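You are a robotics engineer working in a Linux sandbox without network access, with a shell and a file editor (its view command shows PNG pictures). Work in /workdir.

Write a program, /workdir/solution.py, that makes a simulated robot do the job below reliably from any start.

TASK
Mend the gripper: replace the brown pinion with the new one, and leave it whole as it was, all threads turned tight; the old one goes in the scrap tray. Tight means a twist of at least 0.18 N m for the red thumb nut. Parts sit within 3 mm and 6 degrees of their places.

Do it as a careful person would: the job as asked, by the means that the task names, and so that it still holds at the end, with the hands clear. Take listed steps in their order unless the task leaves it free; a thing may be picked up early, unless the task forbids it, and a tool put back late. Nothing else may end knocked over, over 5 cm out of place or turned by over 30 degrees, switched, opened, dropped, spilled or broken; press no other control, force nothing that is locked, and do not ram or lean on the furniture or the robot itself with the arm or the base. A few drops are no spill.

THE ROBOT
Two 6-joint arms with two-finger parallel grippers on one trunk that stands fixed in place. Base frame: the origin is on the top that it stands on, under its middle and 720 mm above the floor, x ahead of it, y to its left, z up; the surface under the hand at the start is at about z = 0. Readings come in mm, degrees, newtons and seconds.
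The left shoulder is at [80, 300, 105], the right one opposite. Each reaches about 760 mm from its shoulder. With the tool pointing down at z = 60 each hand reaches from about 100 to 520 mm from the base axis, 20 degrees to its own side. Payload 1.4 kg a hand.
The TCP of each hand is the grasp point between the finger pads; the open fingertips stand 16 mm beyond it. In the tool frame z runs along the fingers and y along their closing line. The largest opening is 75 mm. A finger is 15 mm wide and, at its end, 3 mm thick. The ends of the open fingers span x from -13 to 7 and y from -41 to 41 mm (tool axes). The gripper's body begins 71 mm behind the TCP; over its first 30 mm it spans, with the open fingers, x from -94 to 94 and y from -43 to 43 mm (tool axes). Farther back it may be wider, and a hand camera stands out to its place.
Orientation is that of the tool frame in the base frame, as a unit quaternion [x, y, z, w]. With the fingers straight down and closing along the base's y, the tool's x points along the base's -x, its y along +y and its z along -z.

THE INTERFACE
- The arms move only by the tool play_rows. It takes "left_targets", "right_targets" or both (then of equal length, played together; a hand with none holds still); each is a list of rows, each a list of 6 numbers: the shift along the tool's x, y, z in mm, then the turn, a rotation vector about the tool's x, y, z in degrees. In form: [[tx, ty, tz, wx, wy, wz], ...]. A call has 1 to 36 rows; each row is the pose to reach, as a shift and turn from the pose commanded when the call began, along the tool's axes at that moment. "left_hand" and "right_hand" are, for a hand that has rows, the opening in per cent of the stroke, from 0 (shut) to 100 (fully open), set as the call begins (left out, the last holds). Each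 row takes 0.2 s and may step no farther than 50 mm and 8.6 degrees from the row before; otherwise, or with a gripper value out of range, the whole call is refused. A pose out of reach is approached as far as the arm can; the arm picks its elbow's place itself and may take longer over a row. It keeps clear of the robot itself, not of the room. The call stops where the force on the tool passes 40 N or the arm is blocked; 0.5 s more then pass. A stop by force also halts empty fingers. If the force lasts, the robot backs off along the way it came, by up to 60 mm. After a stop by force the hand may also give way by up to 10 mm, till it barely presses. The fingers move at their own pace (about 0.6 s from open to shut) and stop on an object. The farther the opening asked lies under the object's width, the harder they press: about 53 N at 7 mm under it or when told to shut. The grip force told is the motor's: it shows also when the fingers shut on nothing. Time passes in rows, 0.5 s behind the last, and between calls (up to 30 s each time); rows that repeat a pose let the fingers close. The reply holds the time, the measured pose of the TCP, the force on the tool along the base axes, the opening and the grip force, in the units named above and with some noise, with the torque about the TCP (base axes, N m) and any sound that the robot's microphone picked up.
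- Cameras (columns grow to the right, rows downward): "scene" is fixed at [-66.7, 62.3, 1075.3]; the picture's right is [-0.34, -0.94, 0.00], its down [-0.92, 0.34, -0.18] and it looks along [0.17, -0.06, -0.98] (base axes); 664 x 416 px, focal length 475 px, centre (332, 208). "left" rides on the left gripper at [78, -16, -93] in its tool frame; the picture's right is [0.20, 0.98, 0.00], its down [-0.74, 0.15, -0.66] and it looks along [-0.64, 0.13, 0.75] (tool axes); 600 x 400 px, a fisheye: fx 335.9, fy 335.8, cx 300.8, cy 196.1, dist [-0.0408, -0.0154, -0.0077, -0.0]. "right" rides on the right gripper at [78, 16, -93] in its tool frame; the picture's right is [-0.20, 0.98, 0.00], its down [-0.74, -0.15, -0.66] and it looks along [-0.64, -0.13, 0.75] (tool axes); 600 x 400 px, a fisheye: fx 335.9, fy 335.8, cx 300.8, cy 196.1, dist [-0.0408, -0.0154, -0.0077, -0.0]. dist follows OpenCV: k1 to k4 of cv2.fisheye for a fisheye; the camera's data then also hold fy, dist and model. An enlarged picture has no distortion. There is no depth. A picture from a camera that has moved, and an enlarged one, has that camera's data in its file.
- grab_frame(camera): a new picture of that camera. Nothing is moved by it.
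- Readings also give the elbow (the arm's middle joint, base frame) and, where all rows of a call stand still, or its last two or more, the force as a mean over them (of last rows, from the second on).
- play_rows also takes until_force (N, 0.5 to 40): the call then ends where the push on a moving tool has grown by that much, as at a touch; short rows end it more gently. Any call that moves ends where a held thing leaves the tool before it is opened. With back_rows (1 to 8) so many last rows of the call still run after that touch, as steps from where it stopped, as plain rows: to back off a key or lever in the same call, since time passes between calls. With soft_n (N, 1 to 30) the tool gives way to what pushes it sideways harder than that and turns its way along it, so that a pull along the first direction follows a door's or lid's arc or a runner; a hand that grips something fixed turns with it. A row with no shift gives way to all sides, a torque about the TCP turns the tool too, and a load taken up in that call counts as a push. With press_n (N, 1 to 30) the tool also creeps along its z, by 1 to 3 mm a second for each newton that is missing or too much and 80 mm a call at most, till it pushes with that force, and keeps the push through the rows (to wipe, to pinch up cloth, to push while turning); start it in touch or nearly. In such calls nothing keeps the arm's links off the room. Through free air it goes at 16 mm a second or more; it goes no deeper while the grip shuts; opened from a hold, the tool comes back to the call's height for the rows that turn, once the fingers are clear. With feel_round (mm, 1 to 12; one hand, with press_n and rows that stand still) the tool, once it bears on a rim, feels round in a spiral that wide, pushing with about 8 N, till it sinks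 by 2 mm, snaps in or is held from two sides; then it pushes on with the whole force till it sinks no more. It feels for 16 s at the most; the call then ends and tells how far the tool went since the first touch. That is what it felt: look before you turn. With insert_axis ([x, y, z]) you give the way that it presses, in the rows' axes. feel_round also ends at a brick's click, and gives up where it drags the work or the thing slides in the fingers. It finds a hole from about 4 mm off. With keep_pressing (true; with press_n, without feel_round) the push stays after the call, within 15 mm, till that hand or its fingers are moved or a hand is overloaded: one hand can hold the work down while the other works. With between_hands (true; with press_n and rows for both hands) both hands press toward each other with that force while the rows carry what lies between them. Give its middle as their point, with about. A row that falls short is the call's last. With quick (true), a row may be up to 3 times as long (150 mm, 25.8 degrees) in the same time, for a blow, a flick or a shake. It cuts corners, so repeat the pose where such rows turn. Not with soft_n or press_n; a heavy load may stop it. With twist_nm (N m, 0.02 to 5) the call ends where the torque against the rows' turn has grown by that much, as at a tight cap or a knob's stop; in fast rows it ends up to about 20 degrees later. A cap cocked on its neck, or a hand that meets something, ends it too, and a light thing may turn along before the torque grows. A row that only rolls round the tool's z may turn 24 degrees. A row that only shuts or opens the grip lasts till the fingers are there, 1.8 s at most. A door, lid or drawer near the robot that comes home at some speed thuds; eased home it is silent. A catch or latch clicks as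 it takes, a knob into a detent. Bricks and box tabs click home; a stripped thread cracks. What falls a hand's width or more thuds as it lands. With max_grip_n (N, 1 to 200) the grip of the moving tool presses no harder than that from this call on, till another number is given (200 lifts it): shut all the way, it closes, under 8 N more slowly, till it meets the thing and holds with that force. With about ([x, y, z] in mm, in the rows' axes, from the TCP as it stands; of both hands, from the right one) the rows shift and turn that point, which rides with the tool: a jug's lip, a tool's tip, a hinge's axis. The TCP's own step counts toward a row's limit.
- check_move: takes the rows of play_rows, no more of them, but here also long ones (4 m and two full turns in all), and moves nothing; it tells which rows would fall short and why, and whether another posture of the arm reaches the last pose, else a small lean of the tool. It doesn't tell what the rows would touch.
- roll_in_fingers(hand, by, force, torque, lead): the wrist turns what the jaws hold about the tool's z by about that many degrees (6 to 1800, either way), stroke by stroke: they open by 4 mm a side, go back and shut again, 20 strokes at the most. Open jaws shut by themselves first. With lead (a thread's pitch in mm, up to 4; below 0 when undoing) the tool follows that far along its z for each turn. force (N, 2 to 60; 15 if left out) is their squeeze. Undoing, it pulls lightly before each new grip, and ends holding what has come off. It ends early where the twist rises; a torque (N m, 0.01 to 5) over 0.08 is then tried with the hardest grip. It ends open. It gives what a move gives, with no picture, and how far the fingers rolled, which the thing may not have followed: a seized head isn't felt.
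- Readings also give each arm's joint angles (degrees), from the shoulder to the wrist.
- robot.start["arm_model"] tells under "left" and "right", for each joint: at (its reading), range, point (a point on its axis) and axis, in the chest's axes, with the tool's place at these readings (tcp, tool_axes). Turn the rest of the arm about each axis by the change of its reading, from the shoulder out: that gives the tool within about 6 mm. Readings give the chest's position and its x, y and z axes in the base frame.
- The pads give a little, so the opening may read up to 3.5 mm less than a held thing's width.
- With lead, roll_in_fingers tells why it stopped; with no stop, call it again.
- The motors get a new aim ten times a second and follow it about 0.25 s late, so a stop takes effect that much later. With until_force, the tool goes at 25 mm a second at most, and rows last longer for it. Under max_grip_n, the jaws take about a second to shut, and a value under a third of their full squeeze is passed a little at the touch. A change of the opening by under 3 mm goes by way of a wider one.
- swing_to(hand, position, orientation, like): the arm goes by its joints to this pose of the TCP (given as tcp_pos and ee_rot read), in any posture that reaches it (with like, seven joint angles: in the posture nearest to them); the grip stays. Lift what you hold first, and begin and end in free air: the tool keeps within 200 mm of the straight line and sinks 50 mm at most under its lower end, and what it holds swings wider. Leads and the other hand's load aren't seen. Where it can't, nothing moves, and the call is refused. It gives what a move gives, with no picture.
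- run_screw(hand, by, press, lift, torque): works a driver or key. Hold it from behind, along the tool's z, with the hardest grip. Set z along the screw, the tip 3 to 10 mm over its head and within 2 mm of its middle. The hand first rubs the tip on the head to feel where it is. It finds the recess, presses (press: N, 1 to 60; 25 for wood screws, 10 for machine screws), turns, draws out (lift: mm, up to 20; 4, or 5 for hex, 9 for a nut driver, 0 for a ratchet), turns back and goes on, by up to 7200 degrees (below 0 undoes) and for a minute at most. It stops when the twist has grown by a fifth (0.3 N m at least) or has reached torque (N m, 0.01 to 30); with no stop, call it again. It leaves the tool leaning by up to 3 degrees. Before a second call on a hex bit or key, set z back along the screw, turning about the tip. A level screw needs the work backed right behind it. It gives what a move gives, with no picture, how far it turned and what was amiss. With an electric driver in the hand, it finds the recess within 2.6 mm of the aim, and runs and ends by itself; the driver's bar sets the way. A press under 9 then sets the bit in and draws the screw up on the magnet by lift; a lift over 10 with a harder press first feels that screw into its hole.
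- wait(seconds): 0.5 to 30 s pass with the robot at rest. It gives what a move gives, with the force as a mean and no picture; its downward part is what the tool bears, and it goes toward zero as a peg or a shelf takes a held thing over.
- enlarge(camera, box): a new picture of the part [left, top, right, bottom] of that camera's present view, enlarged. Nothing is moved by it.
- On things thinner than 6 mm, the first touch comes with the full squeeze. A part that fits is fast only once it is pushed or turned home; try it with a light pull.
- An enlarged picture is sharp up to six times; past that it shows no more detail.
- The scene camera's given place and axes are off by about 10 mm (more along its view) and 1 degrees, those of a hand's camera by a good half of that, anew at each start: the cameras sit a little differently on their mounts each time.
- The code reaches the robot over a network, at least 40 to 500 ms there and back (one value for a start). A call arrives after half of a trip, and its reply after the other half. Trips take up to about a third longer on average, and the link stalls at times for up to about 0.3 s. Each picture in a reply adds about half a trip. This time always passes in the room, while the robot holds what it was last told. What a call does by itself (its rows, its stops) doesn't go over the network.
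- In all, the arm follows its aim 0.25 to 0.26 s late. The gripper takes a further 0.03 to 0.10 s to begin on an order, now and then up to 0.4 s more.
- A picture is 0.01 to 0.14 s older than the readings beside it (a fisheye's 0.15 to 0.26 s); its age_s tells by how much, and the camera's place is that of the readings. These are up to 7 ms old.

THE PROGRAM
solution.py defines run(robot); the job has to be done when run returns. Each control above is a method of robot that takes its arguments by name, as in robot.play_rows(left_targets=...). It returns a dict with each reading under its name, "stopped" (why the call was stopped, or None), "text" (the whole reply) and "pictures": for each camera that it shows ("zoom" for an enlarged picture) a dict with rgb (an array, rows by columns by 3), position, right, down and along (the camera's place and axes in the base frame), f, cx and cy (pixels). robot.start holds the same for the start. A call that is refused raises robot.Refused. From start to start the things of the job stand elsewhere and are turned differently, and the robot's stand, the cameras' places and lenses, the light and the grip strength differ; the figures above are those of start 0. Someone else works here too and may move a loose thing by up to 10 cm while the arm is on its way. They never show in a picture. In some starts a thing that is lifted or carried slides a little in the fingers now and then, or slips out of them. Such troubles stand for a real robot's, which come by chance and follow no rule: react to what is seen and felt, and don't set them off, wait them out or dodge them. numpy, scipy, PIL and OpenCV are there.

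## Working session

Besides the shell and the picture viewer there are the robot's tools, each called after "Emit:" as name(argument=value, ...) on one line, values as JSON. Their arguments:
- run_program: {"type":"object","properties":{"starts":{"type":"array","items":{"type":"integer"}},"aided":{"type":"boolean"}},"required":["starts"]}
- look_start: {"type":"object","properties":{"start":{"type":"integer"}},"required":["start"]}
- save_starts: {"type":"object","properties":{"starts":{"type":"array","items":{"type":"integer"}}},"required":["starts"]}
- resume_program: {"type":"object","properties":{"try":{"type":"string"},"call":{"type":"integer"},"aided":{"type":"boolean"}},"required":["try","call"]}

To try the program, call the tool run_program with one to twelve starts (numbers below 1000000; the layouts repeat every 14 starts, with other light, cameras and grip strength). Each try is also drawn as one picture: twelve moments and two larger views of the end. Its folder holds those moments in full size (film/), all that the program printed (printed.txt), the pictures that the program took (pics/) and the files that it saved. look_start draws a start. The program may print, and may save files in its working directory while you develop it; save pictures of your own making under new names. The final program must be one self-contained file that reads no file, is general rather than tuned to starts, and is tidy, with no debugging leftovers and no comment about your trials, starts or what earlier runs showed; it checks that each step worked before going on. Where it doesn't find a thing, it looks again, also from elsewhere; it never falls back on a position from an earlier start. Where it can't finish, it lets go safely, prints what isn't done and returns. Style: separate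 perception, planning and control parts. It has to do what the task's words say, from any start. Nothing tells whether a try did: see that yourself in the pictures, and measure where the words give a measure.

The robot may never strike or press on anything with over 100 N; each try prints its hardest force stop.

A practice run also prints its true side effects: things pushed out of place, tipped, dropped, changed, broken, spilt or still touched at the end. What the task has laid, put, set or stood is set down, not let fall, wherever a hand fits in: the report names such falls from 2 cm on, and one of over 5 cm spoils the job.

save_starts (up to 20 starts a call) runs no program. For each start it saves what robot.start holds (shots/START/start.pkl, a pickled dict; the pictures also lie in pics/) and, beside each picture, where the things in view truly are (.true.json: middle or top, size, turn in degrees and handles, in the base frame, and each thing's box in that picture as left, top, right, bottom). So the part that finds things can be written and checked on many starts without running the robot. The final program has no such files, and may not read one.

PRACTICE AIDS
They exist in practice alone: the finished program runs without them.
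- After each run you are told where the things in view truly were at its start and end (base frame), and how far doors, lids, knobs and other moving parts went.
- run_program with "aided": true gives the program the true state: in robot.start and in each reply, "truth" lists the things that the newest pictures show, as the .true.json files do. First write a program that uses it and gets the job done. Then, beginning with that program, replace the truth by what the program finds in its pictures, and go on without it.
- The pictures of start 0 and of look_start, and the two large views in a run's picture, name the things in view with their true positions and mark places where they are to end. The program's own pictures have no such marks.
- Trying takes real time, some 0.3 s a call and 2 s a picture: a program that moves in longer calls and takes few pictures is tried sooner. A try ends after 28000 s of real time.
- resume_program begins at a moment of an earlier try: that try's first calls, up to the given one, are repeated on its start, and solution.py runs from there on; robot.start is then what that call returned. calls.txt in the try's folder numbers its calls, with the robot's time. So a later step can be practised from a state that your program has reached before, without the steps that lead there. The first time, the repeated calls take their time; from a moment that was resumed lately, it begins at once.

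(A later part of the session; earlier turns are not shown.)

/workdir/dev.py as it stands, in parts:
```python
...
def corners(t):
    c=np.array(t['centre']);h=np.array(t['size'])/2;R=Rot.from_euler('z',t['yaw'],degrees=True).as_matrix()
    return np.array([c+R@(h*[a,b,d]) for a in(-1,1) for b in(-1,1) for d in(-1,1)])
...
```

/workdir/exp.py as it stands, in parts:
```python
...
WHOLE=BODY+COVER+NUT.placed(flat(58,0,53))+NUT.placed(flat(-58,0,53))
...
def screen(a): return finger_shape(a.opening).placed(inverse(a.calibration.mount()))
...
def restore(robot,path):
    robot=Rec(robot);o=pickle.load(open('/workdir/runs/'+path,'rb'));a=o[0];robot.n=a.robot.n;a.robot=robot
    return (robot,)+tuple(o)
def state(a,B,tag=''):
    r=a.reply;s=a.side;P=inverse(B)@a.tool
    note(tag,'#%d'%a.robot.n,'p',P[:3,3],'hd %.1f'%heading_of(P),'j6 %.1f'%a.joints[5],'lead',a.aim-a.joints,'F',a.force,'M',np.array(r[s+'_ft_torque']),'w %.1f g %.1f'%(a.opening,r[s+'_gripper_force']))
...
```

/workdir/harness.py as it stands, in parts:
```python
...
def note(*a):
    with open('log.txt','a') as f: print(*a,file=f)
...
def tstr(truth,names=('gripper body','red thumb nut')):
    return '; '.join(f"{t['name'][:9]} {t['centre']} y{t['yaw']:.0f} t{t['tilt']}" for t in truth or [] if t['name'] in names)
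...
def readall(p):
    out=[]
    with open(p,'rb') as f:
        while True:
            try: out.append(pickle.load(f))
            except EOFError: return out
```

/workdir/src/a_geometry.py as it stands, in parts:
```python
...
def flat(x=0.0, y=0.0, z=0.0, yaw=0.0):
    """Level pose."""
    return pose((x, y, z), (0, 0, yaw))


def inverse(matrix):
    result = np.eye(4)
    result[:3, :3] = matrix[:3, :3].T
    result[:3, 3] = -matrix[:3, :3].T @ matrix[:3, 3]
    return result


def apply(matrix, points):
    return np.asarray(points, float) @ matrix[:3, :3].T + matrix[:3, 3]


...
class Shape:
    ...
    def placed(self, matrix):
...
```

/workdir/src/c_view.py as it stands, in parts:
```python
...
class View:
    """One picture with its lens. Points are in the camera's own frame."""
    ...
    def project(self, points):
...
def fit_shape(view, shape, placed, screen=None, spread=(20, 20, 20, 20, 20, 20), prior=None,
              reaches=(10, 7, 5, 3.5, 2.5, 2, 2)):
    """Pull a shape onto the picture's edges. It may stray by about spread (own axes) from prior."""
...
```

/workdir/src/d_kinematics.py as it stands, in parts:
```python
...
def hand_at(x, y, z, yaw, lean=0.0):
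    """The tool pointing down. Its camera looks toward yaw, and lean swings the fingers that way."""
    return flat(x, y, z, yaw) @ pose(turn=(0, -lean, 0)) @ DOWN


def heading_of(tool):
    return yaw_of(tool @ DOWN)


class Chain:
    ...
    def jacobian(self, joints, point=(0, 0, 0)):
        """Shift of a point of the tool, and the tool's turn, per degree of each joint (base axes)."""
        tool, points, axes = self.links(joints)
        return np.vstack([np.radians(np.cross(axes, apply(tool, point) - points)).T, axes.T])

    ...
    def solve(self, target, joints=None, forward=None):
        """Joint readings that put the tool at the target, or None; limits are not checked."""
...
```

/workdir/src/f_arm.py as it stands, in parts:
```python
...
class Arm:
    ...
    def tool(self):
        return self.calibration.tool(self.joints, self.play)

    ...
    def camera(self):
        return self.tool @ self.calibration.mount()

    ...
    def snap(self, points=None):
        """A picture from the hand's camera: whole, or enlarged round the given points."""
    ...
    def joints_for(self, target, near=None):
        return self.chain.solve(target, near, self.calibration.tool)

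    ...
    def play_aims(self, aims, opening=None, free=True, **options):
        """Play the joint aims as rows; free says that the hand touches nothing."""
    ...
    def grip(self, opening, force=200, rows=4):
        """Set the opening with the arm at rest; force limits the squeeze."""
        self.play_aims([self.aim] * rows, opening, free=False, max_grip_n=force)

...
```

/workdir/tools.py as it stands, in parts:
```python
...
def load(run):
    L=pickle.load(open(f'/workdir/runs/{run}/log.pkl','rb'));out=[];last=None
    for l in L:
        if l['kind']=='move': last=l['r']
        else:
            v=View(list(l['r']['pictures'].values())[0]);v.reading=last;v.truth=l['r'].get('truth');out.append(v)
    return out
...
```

```bash
cd /workdir && cat runs/011_start4/log.txt | cut -c1-260
```

```text
 #69 p [58.   -1.59 93.23] hd 148.6 j6 -57.8 lead [-0.02  0.71 -0.52 -0.66  0.31  1.03] F [-2.3  2.   0.9] M [ 0.02 -0.01  0.05] w 22.9 g 46.7
NUT 0.74 0.88 [58.03  0.1  53.48  0.4   0.11 -6.87] body [ 0.84 -0.65 -0.21  0.14  0.11 -1.51] gripper b [214.0, -351.0, 31.0] y-118 t0; red thumb [241.0, -300.0, 69.0] y-118 t0; red thumb [187.0, -403.0, 69.0] y-79 t0
t0 #71 p [58.05 -1.53 93.3 ] hd 144.7 j6 -54.5 lead [ 0.    0.65 -0.47 -0.7   0.34  1.16] F [-1.88  2.56 -0.04] M [-0.06 -0.07  0.12] w 22.9 g 46.8
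t1 #72 p [57.99 -1.51 93.23] hd 141.0 j6 -51.3 lead [-0.09  0.71 -0.53 -0.67  0.31  1.39] F [-2.3   1.62  0.17] M [0.11 0.   0.1 ] w 22.9 g 46.4
NUT 0.77 0.87 [58.03  0.06 53.47  0.44 -0.1  30.41] body [ 0.69 -0.5  -0.28  0.07  0.12 -1.51] gripper b [214.0, -351.0, 31.0] y-118 t0; red thumb [241.0, -300.0, 69.0] y-118 t0; red thumb [187.0, -403.0, 69.0] y-87 t0
t2 #74 p [57.99 -1.53 93.19] hd 137.0 j6 -47.9 lead [-0.1   0.87 -0.64 -0.56  0.31  1.37] F [-1.85  2.23  0.95] M [0.18 0.23 0.07] w 22.9 g 46.9
t3 #75 p [57.94 -1.35 93.07] hd 132.6 j6 -44.2 lead [-0.03  0.68 -0.55 -0.54  0.33  1.02] F [-1.27  1.8   1.27] M [-0.02  0.01  0.12] w 22.9 g 46.6
NUT 0.79 0.87 [58.12  0.04 53.58  0.35 -0.28 21.9 ] body [ 0.39 -0.46 -0.44  0.19  0.23 -1.42] gripper b [214.0, -351.0, 31.0] y-118 t0; red thumb [241.0, -300.0, 69.0] y-118 t0; red thumb [187.0, -403.0, 69.0] y-95 t0
t4 #77 p [57.95 -1.34 93.1 ] hd 128.5 j6 -40.8 lead [ 0.    0.57 -0.48 -0.59  0.34  0.92] F [-1.09  1.57  0.9 ] M [ 0.06 -0.12  0.06] w 22.9 g 46.7
t5 #78 p [58.09 -1.32 93.09] hd 124.9 j6 -37.9 lead [-0.03  0.6  -0.5  -0.6   0.34  1.31] F [-1.49  2.13  0.41] M [ 0.01 -0.08  0.11] w 22.9 g 46.5
NUT 0.79 0.87 [ 57.84  -0.05  53.49   0.1    0.29 -30.52] body [ 0.52 -0.55 -0.28  0.2   0.21 -1.48] gripper b [214.0, -351.0, 31.0] y-118 t0; red thumb [241.0, -300.0, 69.0] y-118 t0; red thumb [187.0, -403.0, 69.0] y-103 t0
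t6 #80 p [57.99 -1.31 93.08] hd 120.9 j6 -34.4 lead [-0.31  0.48 -0.47 -0.62  0.06  1.07] F [-2.74  0.42  0.08] M [ 0.22 -0.14  0.13] w 22.9 g 46.7
t7 #81 p [58.01 -1.37 93.02] hd 117.3 j6 -31.5 lead [-0.3   0.53 -0.51 -0.62  0.15  1.45] F [-1.62  1.7   0.23] M [0.1  0.03 0.11] w 22.9 g 46.3
NUT 0.78 0.88 [57.85  0.06 53.23  0.18  0.16  6.81] body [ 0.57 -0.5  -0.36  0.19  0.13 -1.5 ] gripper b [214.0, -351.0, 31.0] y-118 t0; red thumb [241.0, -300.0, 69.0] y-118 t0; red thumb [187.0, -403.0, 69.0] y-111 t0
t8 #83 p [58.03 -1.32 92.99] hd 113.3 j6 -28.2 lead [-0.29  0.59 -0.55 -0.55  0.14  1.4 ] F [-1.53  2.27  0.16] M [0.08 0.07 0.12] w 22.9 g 46.9
t9 #84 p [58.13 -1.49 93.11] hd 109.3 j6 -25.1 lead [-0.25  0.56 -0.51 -0.62  0.16  1.49] F [-1.23  2.1   0.64] M [0.09 0.01 0.11] w 22.9 g 46.7
NUT 0.76 0.88 [57.69  0.18 53.05  0.24  0.12 -1.27] body [ 0.67 -0.48 -0.1   0.24  0.17 -1.47] gripper b [214.0, -351.0, 31.0] y-118 t0; red thumb [241.0, -300.0, 69.0] y-118 t0; red thumb [187.0, -403.0, 69.0] y-119 t0
t10 #86 p [58.24 -1.38 93.07] hd 105.4 j6 -22.0 lead [-0.25  0.54 -0.51 -0.58  0.16  1.59] F [-1.25  2.29  0.32] M [0.04 0.17 0.16] w 22.9 g 46.9
t11 #87 p [58.23 -1.34 93.04] hd 101.5 j6 -18.9 lead [-0.24  0.47 -0.47 -0.6   0.19  1.68] F [-0.98  1.85  0.69] M [ 0.13 -0.02  0.14] w 22.9 g 47.0
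NUT 0.79 0.90 [57.85  0.32 52.83  0.25  0.08 -8.88] body [ 0.67 -0.49 -0.03  0.24  0.06 -1.71] gripper b [214.0, -351.0, 31.0] y-118 t0; red thumb [241.0, -300.0, 69.0] y-118 t0; red thumb [187.0, -403.0, 69.0] y-127 t0
t12 #89 p [58.25 -1.41 93.05] hd 98.1 j6 -16.2 lead [-0.37  0.52 -0.5  -0.6   0.17  2.17] F [-1.3   2.21 -0.07] M [0.16 0.17 0.21] w 22.9 g 46.2
t13 #90 p [58.47 -1.72 93.12] hd 94.1 j6 -13.1 lead [-0.29  0.6  -0.54 -0.6   0.18  2.26] F [-1.58  2.34 -0.01] M [0.13 0.   0.24] w 22.9 g 46.3
NUT 0.80 0.90 [57.92  0.39 52.79  0.16 -0.1  29.12] body [ 0.68 -0.07 -0.56  0.29  0.13 -2.18] gripper b [214.0, -352.0, 31.0] y-118 t0; red thumb [241.0, -301.0, 69.0] y-118 t0; red thumb [186.0, -403.0, 69.0] y-134 t0
t14 #92 p [57.16 -2.26 92.94] hd 89.2 j6 -9.0 lead [-0.31  0.46 -0.52 -0.74  0.33  1.28] F [-1.84  3.41  0.19] M [-0.22 -0.04  0.16] w 22.9 g 47.1
t15 #93 p [56.67 -2.7  92.86] hd 85.5 j6 -6.0 lead [-0.5   0.4  -0.53 -0.85  0.31  1.41] F [-3.13  3.66  0.15] M [-0.06 -0.21  0.19] w 22.9 g 46.8
NUT 0.24 0.52 [58.25 -0.53 51.67  1.56 -0.67 16.38] body [-3.14  3.91 -2.37  2.45  1.88  1.17] gripper b [220.0, -353.0, 31.0] y-125 t0; red thumb [253.0, -306.0, 69.0] y-125 t0; red thumb [186.0, -400.0, 69.0] y-143 t0
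```

```bash
cd /workdir && cat >> exp.py <<'E'
REST=BODY+COVER+NUT.placed(flat(-58,0,53))
def nutlook(a,B,zn,yaw=0):
        v=a.snap(apply(B,WHOLE.corners[WHOLE.corners[:,2]>20]))
        f=fit_shape(v,REST,inverse(a.camera)@B,screen(a)+NUT.placed(inverse(a.camera)@B@flat(58,0,zn)),reaches=(20,14,10,7,5,3.5,2.5,2,2))
        g=max((fit_shape(v,NUT,f.placed@flat(58,0,zn,y),screen(a),spread=(1,1,3,2,2,20),reaches=(7,5,3,2,2)) for y in(-15,0,15)),key=lambda f:f.score)
        rel=inverse(f.placed)@g.placed;note('NUT %.2f %.2f'%(f.score,g.score),six(rel),'body',six(inverse(B)@a.camera@f.placed),tstr(a.robot.truth))
        return a.camera@f.placed
E
ls runs/011_start4/*.pkl; cat > solution.py <<'E'
import sys; sys.path.insert(0,'/workdir')
from exp import *
def run(robot):
    robot,a,B=restore(robot,'011_start4/st67.pkl')
    N=B@flat(58,0,0);z=92.5
    sc=View(robot.grab_frame(camera='scene')['pictures']['scene']);px=sc.project(apply(inverse(sc.given),apply(B,[0,0,25])))
    robot.enlarge(camera='scene',box=[int(px[0]-50),int(px[1]-40),int(px[0]+50),int(px[1]+40)])
    h=heading_of(a.tool)
    a.grip(0,force=50,rows=6);state(a,B);nutlook(a,B,53)
    j0=a.joints.copy();base=a.aim.copy();J=a.chain.jacobian(j0)
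    for d in (2,4,6,8,10,13,16):
        a.play_aims([base+np.linalg.solve(J,[0,0,-d,0,0,0])]*4,free=False);state(a,B,'down %d'%d);nutlook(a,B,53)
E
```

```text
runs/011_start4/calls.pkl
runs/011_start4/st67.pkl
```

Emit:
resume_program(try="011_start4", call=67, aided=true)

```text
start 4: the program ran to its end; ended at 163 s after 18 calls; force stops 0; side effects: grip nut is still touched; picture: runs/012_start4/film.png
truly, at the start (base frame, mm): gripper body middle [217.0, -350.0, 31.0], turned -118.0 degrees; new pinion middle [235.0, -560.0, 5.0], turned -5.0 degrees; yellow jaw middle [233.0, -345.0, 52.0], turned -118.0 degrees; yellow jaw middle [202.0, -356.0, 52.0], turned 62.0 degrees; slotted cover middle [217.0, -350.0, 53.0], turned -118.0 degrees; red thumb nut middle [245.0, -299.0, 69.0], turned -118.0 degrees; red thumb nut middle [190.0, -401.0, 69.0], turned -118.0 degrees; brown pinion middle [217.0, -350.0, 33.0], turned -118.0 degrees; leaflet middle [451.0, -411.0, 133.0], turned -80.0 degrees; scrap tray middle [115.0, 76.0, 14.0], turned -83.0 degrees
truly, at the end (base frame, mm): gripper body middle [214.0, -352.0, 31.0], turned -118.0 degrees; new pinion middle [235.0, -560.0, 5.0], turned -5.0 degrees; yellow jaw middle [229.0, -346.0, 52.0], turned -118.0 degrees; yellow jaw middle [198.0, -357.0, 52.0], turned 62.0 degrees; slotted cover middle [214.0, -352.0, 53.0], turned -118.0 degrees; red thumb nut middle [240.0, -300.0, 69.0], turned -117.0 degrees; red thumb nut middle [187.0, -403.0, 69.0], turned -50.0 degrees; brown pinion middle [214.0, -351.0, 33.0], turned -119.0 degrees; grip scrap top [115.0, 76.0, 4.0], turned -83.0 degrees; leaflet middle [451.0, -411.0, 133.0], turned -80.0 degrees; scrap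 tray middle [115.0, 76.0, 14.0], turned -83.0 degrees
```

```bash
cd /workdir && cat runs/012_start4/log.txt | cut -c1-260; ls runs/012_start4/pics
```

```text
 #70 p [58.09 -1.85 93.41] hd 178.1 j6 -84.8 lead [ 0.19 -0.15  0.38 -0.15  0.03 -0.02] F [ 0.59 -0.3   0.55] M [-0.11 -0.15 -0.04] w 22.9 g 47.0
NUT 0.70 0.88 [ 57.91   0.2   53.41   0.54   0.48 -22.13] body [ 1.06 -1.28  0.05 -0.25  0.11 -1.23] gripper b [214.0, -352.0, 31.0] y-118 t0; red thumb [240.0, -300.0, 69.0] y-117 t0; red thumb [187.0, -403.0, 69.0] y-49 t0
down 2 #72 p [57.99 -1.58 93.29] hd 178.2 j6 -84.9 lead [ 0.21 -0.14  0.8  -0.54  0.04  0.05] F [ 1.26 -0.68  3.75] M [-0.04 -0.19 -0.03] w 22.9 g 47.2
NUT 0.69 0.88 [ 57.92   0.18  53.39   0.56   0.47 -22.13] body [ 1.09 -1.05 -0.02 -0.23  0.1  -1.2 ] gripper b [214.0, -352.0, 31.0] y-118 t0; red thumb [240.0, -300.0, 69.0] y-117 t0; red thumb [187.0, -403.0, 69.0] y-49 t0
down 4 #74 p [57.99 -1.56 93.16] hd 178.2 j6 -84.9 lead [ 0.2  -0.11  1.21 -0.97  0.04  0.05] F [ 1.6  -0.62  5.55] M [-0.07 -0.09  0.  ] w 22.9 g 47.7
NUT 0.70 0.88 [ 57.97   0.17  53.46   0.55   0.44 -22.17] body [ 1.04 -0.85 -0.14 -0.19  0.12 -1.21] gripper b [214.0, -352.0, 31.0] y-117 t0; red thumb [240.0, -300.0, 69.0] y-117 t0; red thumb [187.0, -403.0, 69.0] y-49 t0
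down 6 #76 p [58.18 -1.7  93.22] hd 178.2 j6 -84.9 lead [ 0.14  0.19  1.51 -1.33 -0.02  0.08] F [ 2.6  -1.55  7.67] M [ 0.29  0.21 -0.05] w 22.9 g 47.1
NUT 0.70 0.87 [57.93  0.18 53.36  0.73  0.16 22.77] body [ 1.   -0.99 -0.52 -0.18  0.11 -1.2 ] gripper b [214.0, -352.0, 31.0] y-118 t0; red thumb [240.0, -300.0, 69.0] y-117 t0; red thumb [187.0, -403.0, 69.0] y-49 t0
down 8 #78 p [58.05 -1.6  93.03] hd 178.2 j6 -84.9 lead [ 0.08  0.23  1.89 -1.72 -0.04  0.07] F [ 2.73 -1.37  9.84] M [ 0.34  0.16 -0.04] w 22.9 g 47.5
NUT 0.70 0.88 [57.95  0.17 53.4   0.72  0.17 22.79] body [ 1.03 -1.02 -0.61 -0.2   0.11 -1.22] gripper b [214.0, -352.0, 31.0] y-118 t0; red thumb [240.0, -300.0, 69.0] y-117 t0; red thumb [187.0, -403.0, 69.0] y-49 t0
down 10 #80 p [58.01 -1.63 92.9 ] hd 178.2 j6 -84.9 lead [ 0.09  0.38  2.24 -2.09 -0.04  0.06] F [ 2.56 -0.85 12.15] M [ 0.31  0.13 -0.06] w 22.9 g 46.9
NUT 0.70 0.88 [57.9   0.18 53.33  0.74  0.21 22.72] body [ 1.09 -1.03 -0.62 -0.2   0.09 -1.23] gripper b [214.0, -352.0, 31.0] y-118 t0; red thumb [240.0, -300.0, 69.0] y-117 t0; red thumb [187.0, -403.0, 69.0] y-50 t0
down 13 #82 p [58.02 -1.82 92.61] hd 178.3 j6 -84.9 lead [ 0.1   0.71  2.67 -2.61 -0.06  0.06] F [ 2.18 -0.91 15.07] M [ 0.36  0.23 -0.06] w 22.9 g 46.6
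NUT 0.70 0.89 [57.91  0.21 53.34  0.73  0.21 22.57] body [ 0.97 -0.78 -0.33 -0.14  0.13 -1.2 ] gripper b [214.0, -352.0, 31.0] y-118 t0; red thumb [240.0, -300.0, 69.0] y-117 t0; red thumb [187.0, -403.0, 69.0] y-50 t0
down 16 #84 p [58.28 -1.87 92.41] hd 178.3 j6 -84.9 lead [ 0.06  1.03  3.12 -3.12 -0.15  0.1 ] F [ 1.67 -0.03 17.69] M [ 0.44  0.26 -0.03] w 22.9 g 46.5
NUT 0.71 0.89 [ 57.87   0.19  53.28   0.44   0.46 -22.4 ] body [ 0.93 -0.98 -0.67 -0.08  0.15 -1.27] gripper b [214.0, -352.0, 31.0] y-118 t0; red thumb [240.0, -300.0, 69.0] y-117 t0; red thumb [187.0, -403.0, 69.0] y-50 t0
093_scene.json
093_scene.png
094_zoom.json
094_zoom.png
096_zoom.json
096_zoom.png
098_zoom.json
098_zoom.png
101_zoom.json
101_zoom.png
103_zoom.json
103_zoom.png
105_zoom.json
105_zoom.png
107_zoom.json
107_zoom.png
110_zoom.json
110_zoom.png
112_zoom.json
112_zoom.png
```

View /workdir/runs/012_start4/pics/094_zoom.png

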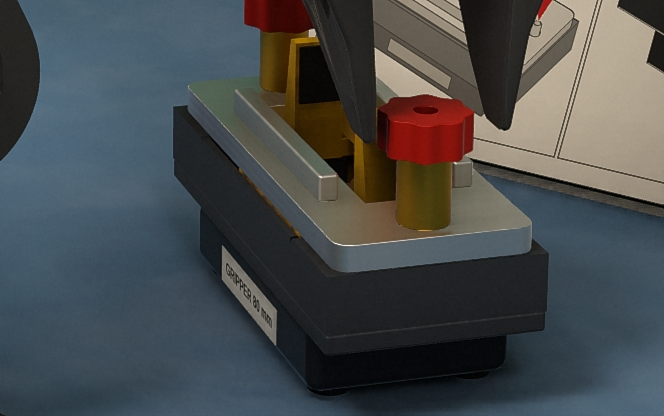

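```bash
cd /workdir && cat > solution.py <<'E'
import sys; sys.path.insert(0,'/workdir')
from exp import *
def run(robot):
    robot,a,B=restore(robot,'011_start4/st67.pkl')
    N=B@flat(58,0,0);z=92.5
    h=heading_of(a.tool)
    a.grip(0,force=60,rows=6);state(a,B);P=a.tool[:3,3].copy()
    j=a.joints
    sg=None
    def aim(d,down):
        global j
        j1=a.joints_for(hand_at(P[0],P[1],P[2],h-d),a.joints);j2=a.joints_for(hand_at(P[0],P[1],P[2],h-d-1),j1)
        return j1+a.friction*np.clip((j2-j1)/.02,-1,1)+np.linalg.solve(a.chain.jacobian(j1),[0,0,-down,0,0,0])
    a.play_aims([aim(d,min(13,d/2)) for d in range(5,51,5)]+[aim(50,13)],free=False);state(a,B,'50');nutlook(a,B,53)
    for k,d in enumerate(range(55,171,5)):
        a.play_aims([aim(d,13)]*3,free=False);state(a,B,'%d'%d)
        if k%3==2: nutlook(a,B,53)
E
```

```text
(no output)
```

Emit:
resume_program(try="011_start4", call=67, aided=true)

```text
start 4: the program ran to its end; ended at 189 s after 35 calls; force stops 0; side effects: grip nut is still touched; picture: runs/013_start4/film.png
truly, at the start (base frame, mm): gripper body middle [217.0, -350.0, 31.0], turned -118.0 degrees; new pinion middle [235.0, -560.0, 5.0], turned -5.0 degrees; yellow jaw middle [233.0, -345.0, 52.0], turned -118.0 degrees; yellow jaw middle [202.0, -356.0, 52.0], turned 62.0 degrees; slotted cover middle [217.0, -350.0, 53.0], turned -118.0 degrees; red thumb nut middle [245.0, -299.0, 69.0], turned -118.0 degrees; red thumb nut middle [190.0, -401.0, 69.0], turned -118.0 degrees; brown pinion middle [217.0, -350.0, 33.0], turned -118.0 degrees; leaflet middle [451.0, -411.0, 133.0], turned -80.0 degrees; scrap tray middle [115.0, 76.0, 14.0], turned -83.0 degrees
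truly, at the end (base frame, mm): gripper body middle [245.0, -390.0, 31.0], turned 179.0 degrees; new pinion middle [235.0, -560.0, 5.0], turned -5.0 degrees; yellow jaw middle [258.0, -401.0, 52.0], turned 180.0 degrees; yellow jaw middle [233.0, -378.0, 52.0], turned -1.0 degrees; slotted cover middle [245.0, -390.0, 53.0], turned 179.0 degrees; red thumb nut middle [303.0, -390.0, 69.0], turned 180.0 degrees; red thumb nut middle [187.0, -389.0, 69.0], turned 142.0 degrees; brown pinion middle [245.0, -390.0, 33.0], turned 178.0 degrees; leaflet middle [451.0, -411.0, 133.0], turned -80.0 degrees; scrap tray middle [115.0, 76.0, 14.0], turned -83.0 degrees
```

```bash
cd /workdir && cat runs/013_start4/log.txt | cut -c1-260
```

```text
 #68 p [57.93 -2.05 93.43] hd 178.1 j6 -84.8 lead [ 0.37 -0.17  0.4  -0.22  0.07 -0.02] F [0.69 0.27 0.68] M [-0.11 -0.06 -0.05] w 22.9 g 59.1
50 #69 p [57.91 -1.79 92.55] hd 128.7 j6 -40.6 lead [-0.44  1.58  1.55 -2.52 -0.27  0.85] F [-0.6  2.2 11.4] M [0.08 0.18 0.03] w 22.9 g 59.3
NUT 0.79 0.88 [ 58.08   0.13  53.46   0.46  -0.13 -26.83] body [ 0.15 -0.2  -0.83  0.19  0.34 -1.61] gripper b [214.0, -352.0, 31.0] y-118 t0; red thumb [241.0, -300.0, 69.0] y-118 t0; red thumb [187.0, -403.0, 69.0] y-99 t0
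55 #71 p [57.98 -1.82 92.55] hd 123.5 j6 -36.3 lead [-0.44  1.5   1.59 -2.54 -0.33  0.66] F [-0.5   2.95 10.96] M [ 0.11 -0.04  0.1 ] w 22.9 g 58.9
60 #72 p [57.99 -1.72 92.51] hd 118.8 j6 -32.5 lead [-0.47  1.5   1.58 -2.53 -0.3   0.92] F [-0.21  2.69 11.38] M [0.09 0.   0.12] w 22.9 g 59.3
65 #73 p [58.19 -1.75 92.44] hd 113.6 j6 -28.4 lead [-0.32  1.44  1.61 -2.54 -0.23  0.85] F [ 0.26  2.8  11.67] M [0.03 0.18 0.1 ] w 22.9 g 59.1
NUT 0.76 0.89 [57.85  0.12 53.21  0.29  0.11  3.32] body [ 0.33 -0.04 -0.88  0.17  0.38 -1.81] gripper b [214.0, -352.0, 31.0] y-118 t0; red thumb [241.0, -301.0, 69.0] y-118 t0; red thumb [186.0, -403.0, 69.0] y-115 t0
70 #75 p [58.15 -1.77 92.45] hd 108.9 j6 -24.6 lead [-0.39  1.46  1.6  -2.54 -0.23  1.06] F [-0.02  2.39 11.76] M [0.06 0.22 0.12] w 22.9 g 59.0
75 #76 p [58.35 -1.8  92.28] hd 103.7 j6 -20.6 lead [-0.28  1.39  1.61 -2.48 -0.2   1.03] F [-0.25  2.11 11.15] M [0.05 0.18 0.16] w 22.9 g 58.6
80 #77 p [58.64 -1.88 92.34] hd 99.1 j6 -16.9 lead [-0.36  1.36  1.63 -2.49 -0.29  1.34] F [ 0.13  2.08 12.07] M [0.02 0.21 0.18] w 22.9 g 58.9
NUT 0.77 0.90 [57.96  0.28 52.98  0.22 -0.17 34.63] body [ 0.72  1.03 -0.78  0.24  0.33 -3.16] gripper b [214.0, -353.0, 31.0] y-119 t0; red thumb [243.0, -302.0, 69.0] y-119 t0; red thumb [186.0, -403.0, 69.0] y-129 t0
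85 #79 p [58.59 -1.87 92.25] hd 94.8 j6 -13.5 lead [-0.51  1.39  1.59 -2.42 -0.27  1.9 ] F [-0.53  3.02 10.86] M [-0.02  0.11  0.22] w 22.9 g 59.0
90 #80 p [58.97 -1.98 92.33] hd 89.7 j6 -9.6 lead [-0.36  1.31  1.74 -2.43 -0.25  1.93] F [-0.19  1.21 11.29] M [-0.1  -0.07  0.26] w 22.9 g 58.9
95 #81 p [59.46 -2.57 92.2 ] hd 85.1 j6 -6.1 lead [-0.3   1.17  1.86 -2.41 -0.26  2.38] F [ 0.25  1.24 12.23] M [-0.11 -0.02  0.26] w 22.9 g 59.2
NUT 0.34 0.90 [ 58.32  -0.07  51.09   0.07   0.64 -22.37] body [ 1.52  2.95  0.31  0.48 -0.12 -4.6 ] gripper b [217.0, -355.0, 31.0] y-123 t0; red thumb [248.0, -306.0, 69.0] y-123 t0; red thumb [185.0, -404.0, 69.0] y-143 t0
100 #83 p [59.97 -3.08 92.29] hd 80.3 j6 -2.5 lead [-0.16  1.12  2.   -2.37 -0.25  2.73] F [ 1.89  0.79 13.71] M [-0.11 -0.06  0.3 ] w 22.9 g 58.7
105 #84 p [60.02 -3.45 92.27] hd 75.7 j6 1.2 lead [-0.27  0.86  2.22 -2.4  -0.33  2.98] F [ 1.72 -0.09 13.74] M [ 0.06 -0.09  0.34] w 22.9 g 59.3
110 #85 p [59.81 -4.58 92.39] hd 70.6 j6 5.1 lead [-0.21  0.92  2.34 -2.52 -0.31  2.97] F [ 2.41 -0.73 13.45] M [-0.14 -0.06  0.31] w 22.9 g 59.0
NUT 0.26 0.25 [57.98  0.3  54.21 -0.27 -0.44  5.76] body [ 2.78  3.74 -1.57  2.09 -7.18 -6.94] gripper b [221.0, -359.0, 31.0] y-131 t0; red thumb [259.0, -315.0, 69.0] y-131 t0; red thumb [183.0, -403.0, 69.0] y-158 t0
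115 #87 p [58.9  -5.18 92.49] hd 65.8 j6 9.1 lead [-0.41  0.81  2.42 -2.68 -0.27  2.94] F [ 1.35 -1.88 13.84] M [ 0.17 -0.24  0.37] w 22.9 g 58.7
120 #88 p [59.06 -6.13 92.31] hd 60.8 j6 12.9 lead [-0.2   1.    2.25 -2.64 -0.19  3.14] F [ 1.25 -0.18 13.01] M [-0.22 -0.07  0.38] w 22.9 g 59.2
125 #89 p [59.   -6.93 92.26] hd 55.6 j6 17.0 lead [-0.19  1.12  2.16 -2.65 -0.32  2.99] F [ 1.33 -1.37 13.56] M [-0.03 -0.34  0.3 ] w 22.9 g 59.0
NUT 0.17 0.22 [57.81  0.22 53.02 -0.08 -0.36  6.67] body [-3.51  5.8  -1.14  4.02  3.42 -0.15] gripper b [226.0, -364.0, 31.0] y-141 t0; red thumb [271.0, -327.0, 69.0] y-141 t0; red thumb [181.0, -401.0, 69.0] y-172 t0
130 #91 p [57.9  -7.09 92.23] hd 51.2 j6 20.6 lead [-0.39  0.96  2.23 -2.72 -0.11  3.38] F [ 1.54 -3.07 14.7 ] M [ 0.09 -0.22  0.4 ] w 22.9 g 59.6
135 #92 p [57.52 -7.94 92.37] hd 46.3 j6 24.6 lead [-0.42  1.07  2.19 -2.84 -0.14  3.45] F [ 0.96 -1.52 13.22] M [-0.23 -0.16  0.45] w 22.9 g 58.7
140 #93 p [55.87 -8.47 92.23] hd 40.9 j6 29.0 lead [-0.43  0.9   2.21 -3.08  0.17  3.04] F [ 0.9  -0.77 13.42] M [-0.18 -0.32  0.31] w 22.9 g 59.3
NUT 0.13 0.22 [57.91  0.21 53.13 -1.11  0.07 16.87] body [ 0.76  1.   -1.63  0.47 -0.48 -1.78] gripper b [233.0, -370.0, 31.0] y-152 t0; red thumb [284.0, -343.0, 69.0] y-152 t0; red thumb [181.0, -397.0, 69.0] y173 t0
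145 #95 p [55.89 -9.03 92.29] hd 36.6 j6 32.4 lead [-0.46  0.95  2.2  -3.09  0.15  3.71] F [ 0.83 -2.14 13.42] M [ 0.08 -0.16  0.43] w 22.9 g 59.2
150 #96 p [54.21 -9.41 92.19] hd 30.3 j6 37.5 lead [-0.14  0.99  2.07 -3.26  0.66  2.77] F [ 1.81 -0.56 13.47] M [0.03 0.1  0.3 ] w 22.9 g 59.1
155 #97 p [52.94 -9.25 92.1 ] hd 25.8 j6 41.3 lead [-0.27  0.75  2.15 -3.33  0.96  3.1 ] F [ 0.01 -2.07 13.73] M [ 0.15 -0.23  0.3 ] w 22.9 g 59.4
NUT 0.10 0.14 [58.13 -0.16 53.88  0.03  0.35 -7.7 ] body [ 1.58 -2.38 -1.86 -2.9   2.35  1.01] gripper b [239.0, -378.0, 31.0] y-165 t0; red thumb [295.0, -364.0, 69.0] y-165 t0; red thumb [183.0, -393.0, 69.0] y158 t0
160 #99 p [51.34 -8.69 92.04] hd 20.5 j6 45.9 lead [-0.3   0.67  2.12 -3.34  1.37  2.73] F [ 1.66 -0.47 13.09] M [-0.03 -0.08  0.29] w 22.9 g 59.0
165 #100 p [49.88 -8.43 92.02] hd 15.3 j6 50.3 lead [-0.31  0.57  2.11 -3.4   1.76  2.58] F [ 1.88  0.61 12.38] M [-0.27 -0.1   0.25] w 22.9 g 58.4
170 #101 p [48.23 -7.78 92.12] hd 10.1 j6 54.9 lead [-0.33  0.6   2.04 -3.37  2.23  2.32] F [ 2.2   0.45 12.44] M [-0.08 -0.12  0.26] w 22.9 g 58.6
NUT 0.08 0.12 [58.17  0.07 53.86 -0.13 -0.02  9.4 ] body [ 2.33  2.86 -0.84  2.43 -1.47  0.24] gripper b [245.0, -390.0, 31.0] y179 t0; red thumb [303.0, -390.0, 69.0] y180 t0; red thumb [187.0, -389.0, 69.0] y142 t0
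```

```bash
cd /workdir && cat > t10.py <<'E'
from harness import *
from f_arm import *
import re
a,B=pickle.load(open('runs/011_start4/st67.pkl','rb'))
X=[];Y=[]
for run in ('010','011','012','013'):
    L={n:r for n,k,ar,r in readall(f'runs/{run}_start4/calls.pkl')}
    for line in open(f'runs/{run}_start4/log.txt'):
        m=re.search(r'#(\d+) p .*lead \[(.*?)\]',line)
        if not m: continue
        r=L[int(m[1])];lead=np.array(m[2].split(),float)
        q=np.array(r['right_joint angles'])[a.chain.used];J=a.chain.jacobian(q)
        F=np.array(r.get('right_mean force',r['right_force']));M=np.array(r['right_ft_torque'])
        tau=-(J[:3].T@F*180/np.pi/1000+J[3:].T@M)
        X.append(lead);Y.append(tau)
X=np.array(X);Y=np.array(Y)
for i in range(6):
    A=np.c_[X[:,i],np.ones(len(X))];c=np.linalg.lstsq(A,Y[:,i],rcond=None)[0]
    print(i,'Nm/deg %.3f Nm/rad %.1f off %.2f res %.3f range'%(c[0],c[0]*57.3,c[1],np.std(A@c-Y[:,i])),X[:,i].min(),X[:,i].max())
E
python3 t10.py
```

```text
0 Nm/deg 0.488 Nm/rad 27.9 off -0.06 res 0.188 range -0.51 0.37
1 Nm/deg 1.050 Nm/rad 60.2 off 0.22 res 0.523 range -0.48 1.58
2 Nm/deg 1.332 Nm/rad 76.3 off 0.35 res 0.385 range -0.64 3.12
3 Nm/deg 0.227 Nm/rad 13.0 off 0.26 res 0.462 range -3.4 0.96
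4 Nm/deg 0.362 Nm/rad 20.7 off 0.03 res 0.176 range -0.54 2.23
5 Nm/deg 0.077 Nm/rad 4.4 off -0.00 res 0.090 range -1.28 3.71
```

```bash
cd /workdir && cat >> t10.py <<'E'
for x,y in list(zip(X,Y))[-34::2]: print(x,y)
print(a.chain.points,a.chain.tool)
E
python3 t10.py
```

```text
0 Nm/deg 0.488 Nm/rad 27.9 off -0.06 res 0.188 range -0.51 0.37
1 Nm/deg 1.050 Nm/rad 60.2 off 0.22 res 0.523 range -0.48 1.58
2 Nm/deg 1.332 Nm/rad 76.3 off 0.35 res 0.385 range -0.64 3.12
3 Nm/deg 0.227 Nm/rad 13.0 off 0.26 res 0.462 range -3.4 0.96
4 Nm/deg 0.362 Nm/rad 20.7 off 0.03 res 0.176 range -0.54 2.23
5 Nm/deg 0.077 Nm/rad 4.4 off -0.00 res 0.090 range -1.28 3.71
[ 0.19 -0.15  0.38 -0.15  0.03 -0.02] [ 0.02  0.26  0.48  0.33 -0.08 -0.02]
[ 0.2  -0.11  1.21 -0.97  0.04  0.05] [-0.09  0.88  1.9   0.48 -0.3   0.07]
[ 0.08  0.23  1.89 -1.72 -0.04  0.07] [-0.07  1.1   2.91  0.4  -0.27  0.1 ]
[ 0.1   0.71  2.67 -2.61 -0.06  0.06] [-0.05  1.73  3.98  0.16 -0.49  0.06]
[ 0.37 -0.17  0.4  -0.22  0.07 -0.02] [-0.06  0.19  0.4   0.22 -0.03 -0.03]
[-0.44  1.5   1.59 -2.54 -0.33  0.66] [-0.42  1.5   1.88 -0.83  0.15 -0.01]
[-0.32  1.44  1.61 -2.54 -0.23  0.85] [-0.48  1.46  2.01 -0.89  0.04  0.  ]
[-0.28  1.39  1.61 -2.48 -0.2   1.03] [-0.4   1.39  1.83 -0.94 -0.02  0.1 ]
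[-0.51  1.39  1.59 -2.42 -0.27  1.9 ] [-0.54  1.44  1.63 -1.04  0.11  0.13]
[-0.3   1.17  1.86 -2.41 -0.26  2.38] [-0.44  1.82  2.49 -0.56 -0.02  0.23]
[-0.27  0.86  2.22 -2.4  -0.33  2.98] [-0.51  1.99  3.26 -0.22  0.19  0.32]
[-0.41  0.81  2.42 -2.68 -0.27  2.94] [-0.28  2.02  3.54  0.01  0.2   0.4 ]
[-0.19  1.12  2.16 -2.65 -0.32  2.99] [-0.27  2.15  3.61  0.16  0.28  0.29]
[-0.42  1.07  2.19 -2.84 -0.14  3.45] [-0.37  2.08  3.52  0.16  0.04  0.44]
[-0.46  0.95  2.2  -3.09  0.15  3.71] [-0.26  1.86  3.45  0.03  0.27  0.43]
[-0.27  0.75  2.15 -3.33  0.96  3.1 ] [-0.05  1.85  3.39 -0.1   0.4   0.32]
[-0.31  0.57  2.11 -3.4   1.76  2.58] [-0.5   1.88  3.16  0.03  0.61  0.18]
[[  60.  -300.1   64. ]
 [  80.  -299.9  104.9]
 [ 102.8 -299.7  367.9]
 [ 355.  -297.4  363.2]
 [ 392.8 -297.1  288.3]
 [ 352.5 -297.1  253.9]] [[  -1.      0.     -0.02  305.5 ]
 [   0.      1.      0.01 -296.  ]
 [   0.02    0.01   -1.    123.9 ]
 [   0.      0.      0.      1.  ]]
```

```bash
cd /workdir
cat > solution.py <<'E'
import sys; sys.path.insert(0,'/workdir')
from exp import *
KP=np.radians([80,80,80,10,10,10.])
def run(robot):
    robot,a,B=restore(robot,'011_start4/st67.pkl')
    N=B@flat(58,0,0);z=92.5
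    h=heading_of(a.tool)
    a.grip(0,force=60,rows=6);state(a,B);P=a.tool[:3,3].copy()
    def aim(d,F):
        j1=a.joints_for(hand_at(P[0],P[1],P[2],h-d),a.joints);j2=a.joints_for(hand_at(P[0],P[1],P[2],h-d-1),j1)
        J=a.chain.jacobian(j1);Fv=np.array([0,0,-F]);M=np.cross(-.038*B[:3,0],Fv)
        tau=J[:3].T@Fv*180/np.pi/1000+J[3:].T@M
        return j1+a.friction*np.clip((j2-j1)/.02,-1,1)+tau/KP
    a.play_aims([aim(d,min(20,d*.7)) for d in range(5,51,5)]+[aim(50,20)],free=False);state(a,B,'50');nutlook(a,B,53)
    for k,d in enumerate(range(55,161,5)):
        a.play_aims([aim(d,20)]*2,free=False);state(a,B,'%d'%d)
        if k%3==2: nutlook(a,B,53)
E
```

```text
(no output)
```

Emit:
resume_program(try="011_start4", call=67, aided=true)

```text
start 4: the program ran to its end; ended at 181 s after 32 calls; force stops 0; side effects: grip nut is still touched; picture: runs/014_start4/film.png
truly, at the start (base frame, mm): gripper body middle [217.0, -350.0, 31.0], turned -118.0 degrees; new pinion middle [235.0, -560.0, 5.0], turned -5.0 degrees; yellow jaw middle [233.0, -345.0, 52.0], turned -118.0 degrees; yellow jaw middle [202.0, -356.0, 52.0], turned 62.0 degrees; slotted cover middle [217.0, -350.0, 53.0], turned -118.0 degrees; red thumb nut middle [245.0, -299.0, 69.0], turned -118.0 degrees; red thumb nut middle [190.0, -401.0, 69.0], turned -118.0 degrees; brown pinion middle [217.0, -350.0, 33.0], turned -118.0 degrees; leaflet middle [451.0, -411.0, 133.0], turned -80.0 degrees; scrap tray middle [115.0, 76.0, 14.0], turned -83.0 degrees
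truly, at the end (base frame, mm): gripper body middle [242.0, -384.0, 31.0], turned -169.0 degrees; new pinion middle [235.0, -560.0, 5.0], turned -5.0 degrees; yellow jaw middle [257.0, -392.0, 52.0], turned -169.0 degrees; yellow jaw middle [228.0, -375.0, 52.0], turned 11.0 degrees; slotted cover middle [242.0, -384.0, 53.0], turned -169.0 degrees; red thumb nut middle [299.0, -374.0, 70.0], turned -169.0 degrees; red thumb nut middle [185.0, -395.0, 69.0], turned 152.0 degrees; brown pinion middle [242.0, -384.0, 33.0], turned -170.0 degrees; leaflet middle [451.0, -411.0, 133.0], turned -80.0 degrees; scrap tray middle [115.0, 76.0, 14.0], turned -83.0 degrees
```

```bash
cd /workdir && cat runs/014_start4/log.txt | cut -c1-260
```

```text
 #68 p [57.93 -2.05 93.43] hd 178.1 j6 -84.8 lead [ 0.37 -0.17  0.4  -0.22  0.07 -0.02] F [0.69 0.27 0.68] M [-0.11 -0.06 -0.05] w 22.9 g 59.1
50 #69 p [58.17 -1.51 92.37] hd 128.7 j6 -40.6 lead [-0.43  2.17  2.44 -4.16  0.16  0.98] F [ 0.3  3.  16.7] M [0.27 0.19 0.01] w 22.9 g 59.3
NUT 0.80 0.87 [ 57.96  -0.1   53.56   0.11   0.1  -26.76] body [ 0.6  -0.39 -0.99  0.2   0.29 -1.5 ] gripper b [214.0, -351.0, 31.0] y-118 t0; red thumb [241.0, -300.0, 69.0] y-118 t0; red thumb [187.0, -403.0, 69.0] y-99 t0
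55 #71 p [58.26 -1.37 92.4 ] hd 123.7 j6 -36.3 lead [-0.66  2.12  2.41 -4.42  0.16  0.8 ] F [ 0.2  1.5 15.9] M [0.47 0.02 0.08] w 22.9 g 59.8
60 #72 p [58.4  -1.38 92.36] hd 118.5 j6 -32.1 lead [-0.57  2.07  2.41 -4.69  0.46  0.7 ] F [ 0.   3.6 18.5] M [ 0.33 -0.06  0.08] w 22.9 g 59.3
65 #73 p [58.48 -1.32 92.37] hd 113.5 j6 -28.1 lead [-0.53  2.03  2.42 -4.94  0.79  0.74] F [ 0.   4.1 16.2] M [ 0.19 -0.1   0.07] w 22.9 g 59.1
NUT 0.78 0.90 [57.83  0.11 53.2   0.2   0.1   3.06] body [ 1.04 -0.6  -1.09  0.2   0.11 -1.46] gripper b [214.0, -352.0, 31.0] y-118 t0; red thumb [241.0, -300.0, 69.0] y-118 t0; red thumb [187.0, -403.0, 69.0] y-115 t0
70 #75 p [58.79 -1.36 92.24] hd 108.8 j6 -24.3 lead [-0.59  1.96  2.39 -5.17  0.99  0.97] F [ 0.2  1.6 18.1] M [ 0.46 -0.07  0.17] w 22.9 g 58.8
75 #76 p [58.92 -1.23 92.2 ] hd 103.9 j6 -20.5 lead [-0.53  2.01  2.35 -5.27  1.38  1.18] F [ 0.8  3.5 17.8] M [ 0.26 -0.01  0.16] w 22.9 g 58.8
80 #77 p [59.   -1.3  92.18] hd 99.1 j6 -16.6 lead [-0.6   1.94  2.36 -5.45  1.62  1.23] F [-0.7  3.6 17.9] M [ 0.26 -0.18  0.18] w 22.9 g 58.6
NUT 0.78 0.90 [ 57.87   0.3   53.01   0.23   0.02 -11.22] body [ 1.48 -0.09 -1.45  0.22  0.06 -1.67] gripper b [214.0, -352.0, 31.0] y-118 t0; red thumb [241.0, -300.0, 69.0] y-118 t0; red thumb [187.0, -403.0, 69.0] y-129 t0
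85 #79 p [59.37 -1.14 92.15] hd 94.7 j6 -13.2 lead [-0.62  1.98  2.32 -5.51  1.97  1.83] F [ 0.1  4.9 18.4] M [ 0.17 -0.06  0.2 ] w 22.9 g 59.1
90 #80 p [59.38 -1.22 92.12] hd 90.0 j6 -9.5 lead [-0.74  1.94  2.4  -5.61  2.23  2.03] F [ 0.5  3.2 17.5] M [ 0.36 -0.01  0.27] w 22.9 g 59.5
95 #81 p [59.73 -1.51 92.01] hd 85.5 j6 -6.0 lead [-0.79  1.81  2.51 -5.65  2.51  2.52] F [ 1.7  2.7 18.2] M [ 0.43 -0.04  0.36] w 22.9 g 59.0
NUT 0.82 0.89 [57.81  0.62 52.35  0.2   0.1  21.36] body [ 2.5   1.09 -1.04  0.26 -0.2  -3.32] gripper b [214.0, -353.0, 31.0] y-119 t0; red thumb [243.0, -302.0, 69.0] y-119 t0; red thumb [186.0, -403.0, 69.0] y-143 t0
100 #83 p [60.18 -2.06 92.16] hd 80.7 j6 -2.4 lead [-0.7   1.69  2.69 -5.76  2.82  2.81] F [ 1.3  2.8 17.7] M [ 0.22 -0.07  0.38] w 22.9 g 59.0
105 #84 p [60.56 -2.38 92.15] hd 75.4 j6 1.8 lead [-0.63  1.48  2.89 -5.8   3.01  2.6 ] F [ 0.8  3.3 17.2] M [ 0.07 -0.36  0.36] w 22.9 g 59.1
110 #85 p [60.62 -2.77 92.11] hd 71.5 j6 4.9 lead [-0.85  1.47  3.03 -5.79  3.28  3.46] F [ 2.8  0.7 19.5] M [ 0.43 -0.21  0.45] w 22.9 g 58.5
NUT 0.31 0.56 [58.85 -0.32 51.18  1.37  0.37 15.65] body [ 3.41 -0.07 -0.42 -1.94 -1.93 -5.22] gripper b [217.0, -355.0, 31.0] y-124 t0; red thumb [250.0, -307.0, 69.0] y-124 t0; red thumb [185.0, -403.0, 69.0] y-156 t0
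115 #87 p [61.13 -3.7  91.9 ] hd 66.3 j6 8.9 lead [-0.7   1.53  2.95 -5.8   3.47  3.38] F [ 2.4  1.9 19.5] M [ 0.29 -0.28  0.5 ] w 22.9 g 58.7
120 #88 p [60.96 -4.59 91.89] hd 60.5 j6 13.5 lead [-0.56  1.69  2.84 -5.82  3.72  2.72] F [ 2.7  2.9 20. ] M [ 0.   -0.45  0.32] w 22.9 g 59.2
125 #89 p [60.39 -5.04 91.88] hd 56.0 j6 17.2 lead [-0.82  1.65  2.86 -5.83  3.96  2.98] F [ 1.3  1.8 19.3] M [ 0.23 -0.25  0.44] w 22.9 g 59.1
NUT 0.21 0.21 [58.07 -0.23 51.96  0.32  0.02 20.48] body [ 1.92  0.66 -5.42 -3.59 -3.14 -4.61] gripper b [224.0, -361.0, 31.0] y-135 t0; red thumb [265.0, -320.0, 69.0] y-135 t0; red thumb [183.0, -402.0, 69.0] y-172 t0
130 #91 p [59.98 -5.85 91.93] hd 51.3 j6 21.0 lead [-0.91  1.65  2.86 -5.88  4.26  3.2 ] F [-0.9  1.4 19.2] M [ 0.17 -0.72  0.45] w 22.9 g 59.3
135 #92 p [59.38 -6.52 91.85] hd 45.3 j6 25.8 lead [-0.68  1.72  2.79 -5.92  4.67  2.41] F [ 2.6  2.9 19. ] M [-0.15 -0.27  0.3 ] w 22.9 g 59.1
140 #93 p [59.09 -7.21 91.77] hd 41.0 j6 29.3 lead [-0.84  1.72  2.79 -5.86  4.91  2.99] F [ 2.3  2.2 18.8] M [ 0.03 -0.36  0.43] w 22.9 g 58.4
NUT 0.12 0.17 [ 57.81   0.41  53.57  -0.59  -0.25 -13.28] body [-1.36  3.15 -3.99  0.83 -0.38 -1.3 ] gripper b [231.0, -369.0, 31.0] y-149 t0; red thumb [281.0, -339.0, 69.0] y-149 t0; red thumb [182.0, -399.0, 69.0] y173 t0
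145 #95 p [57.18 -6.8  91.74] hd 34.8 j6 34.6 lead [-0.82  1.5   2.87 -5.93  5.56  1.76] F [ 2.3  4.4 17.7] M [-0.22 -0.23  0.25] w 22.9 g 58.9
150 #96 p [56.76 -7.32 91.66] hd 30.4 j6 38.2 lead [-0.93  1.55  2.84 -5.77  5.85  2.29] F [ 4.   2.  19.7] M [ 0.11 -0.12  0.37] w 22.9 g 59.1
155 #97 p [56.05 -7.45 91.74] hd 25.1 j6 42.6 lead [-0.8   1.73  2.75 -5.58  6.34  2.06] F [ 3.   4.2 18.8] M [-0.24 -0.17  0.23] w 22.9 g 59.0
NUT 0.10 0.13 [57.81  0.38 52.55 -0.08  0.12 15.79] body [-5.15 -4.7   3.99 -4.18  3.58  1.46] gripper b [239.0, -380.0, 31.0] y-164 t0; red thumb [295.0, -364.0, 69.0] y-164 t0; red thumb [183.0, -396.0, 69.0] y157 t0
160 #99 p [54.64 -6.75 91.8 ] hd 19.7 j6 47.3 lead [-0.92  1.63  2.82 -5.41  6.85  1.51] F [ 3.8  4.3 18.1] M [-0.23 -0.13  0.23] w 22.9 g 59.4
```

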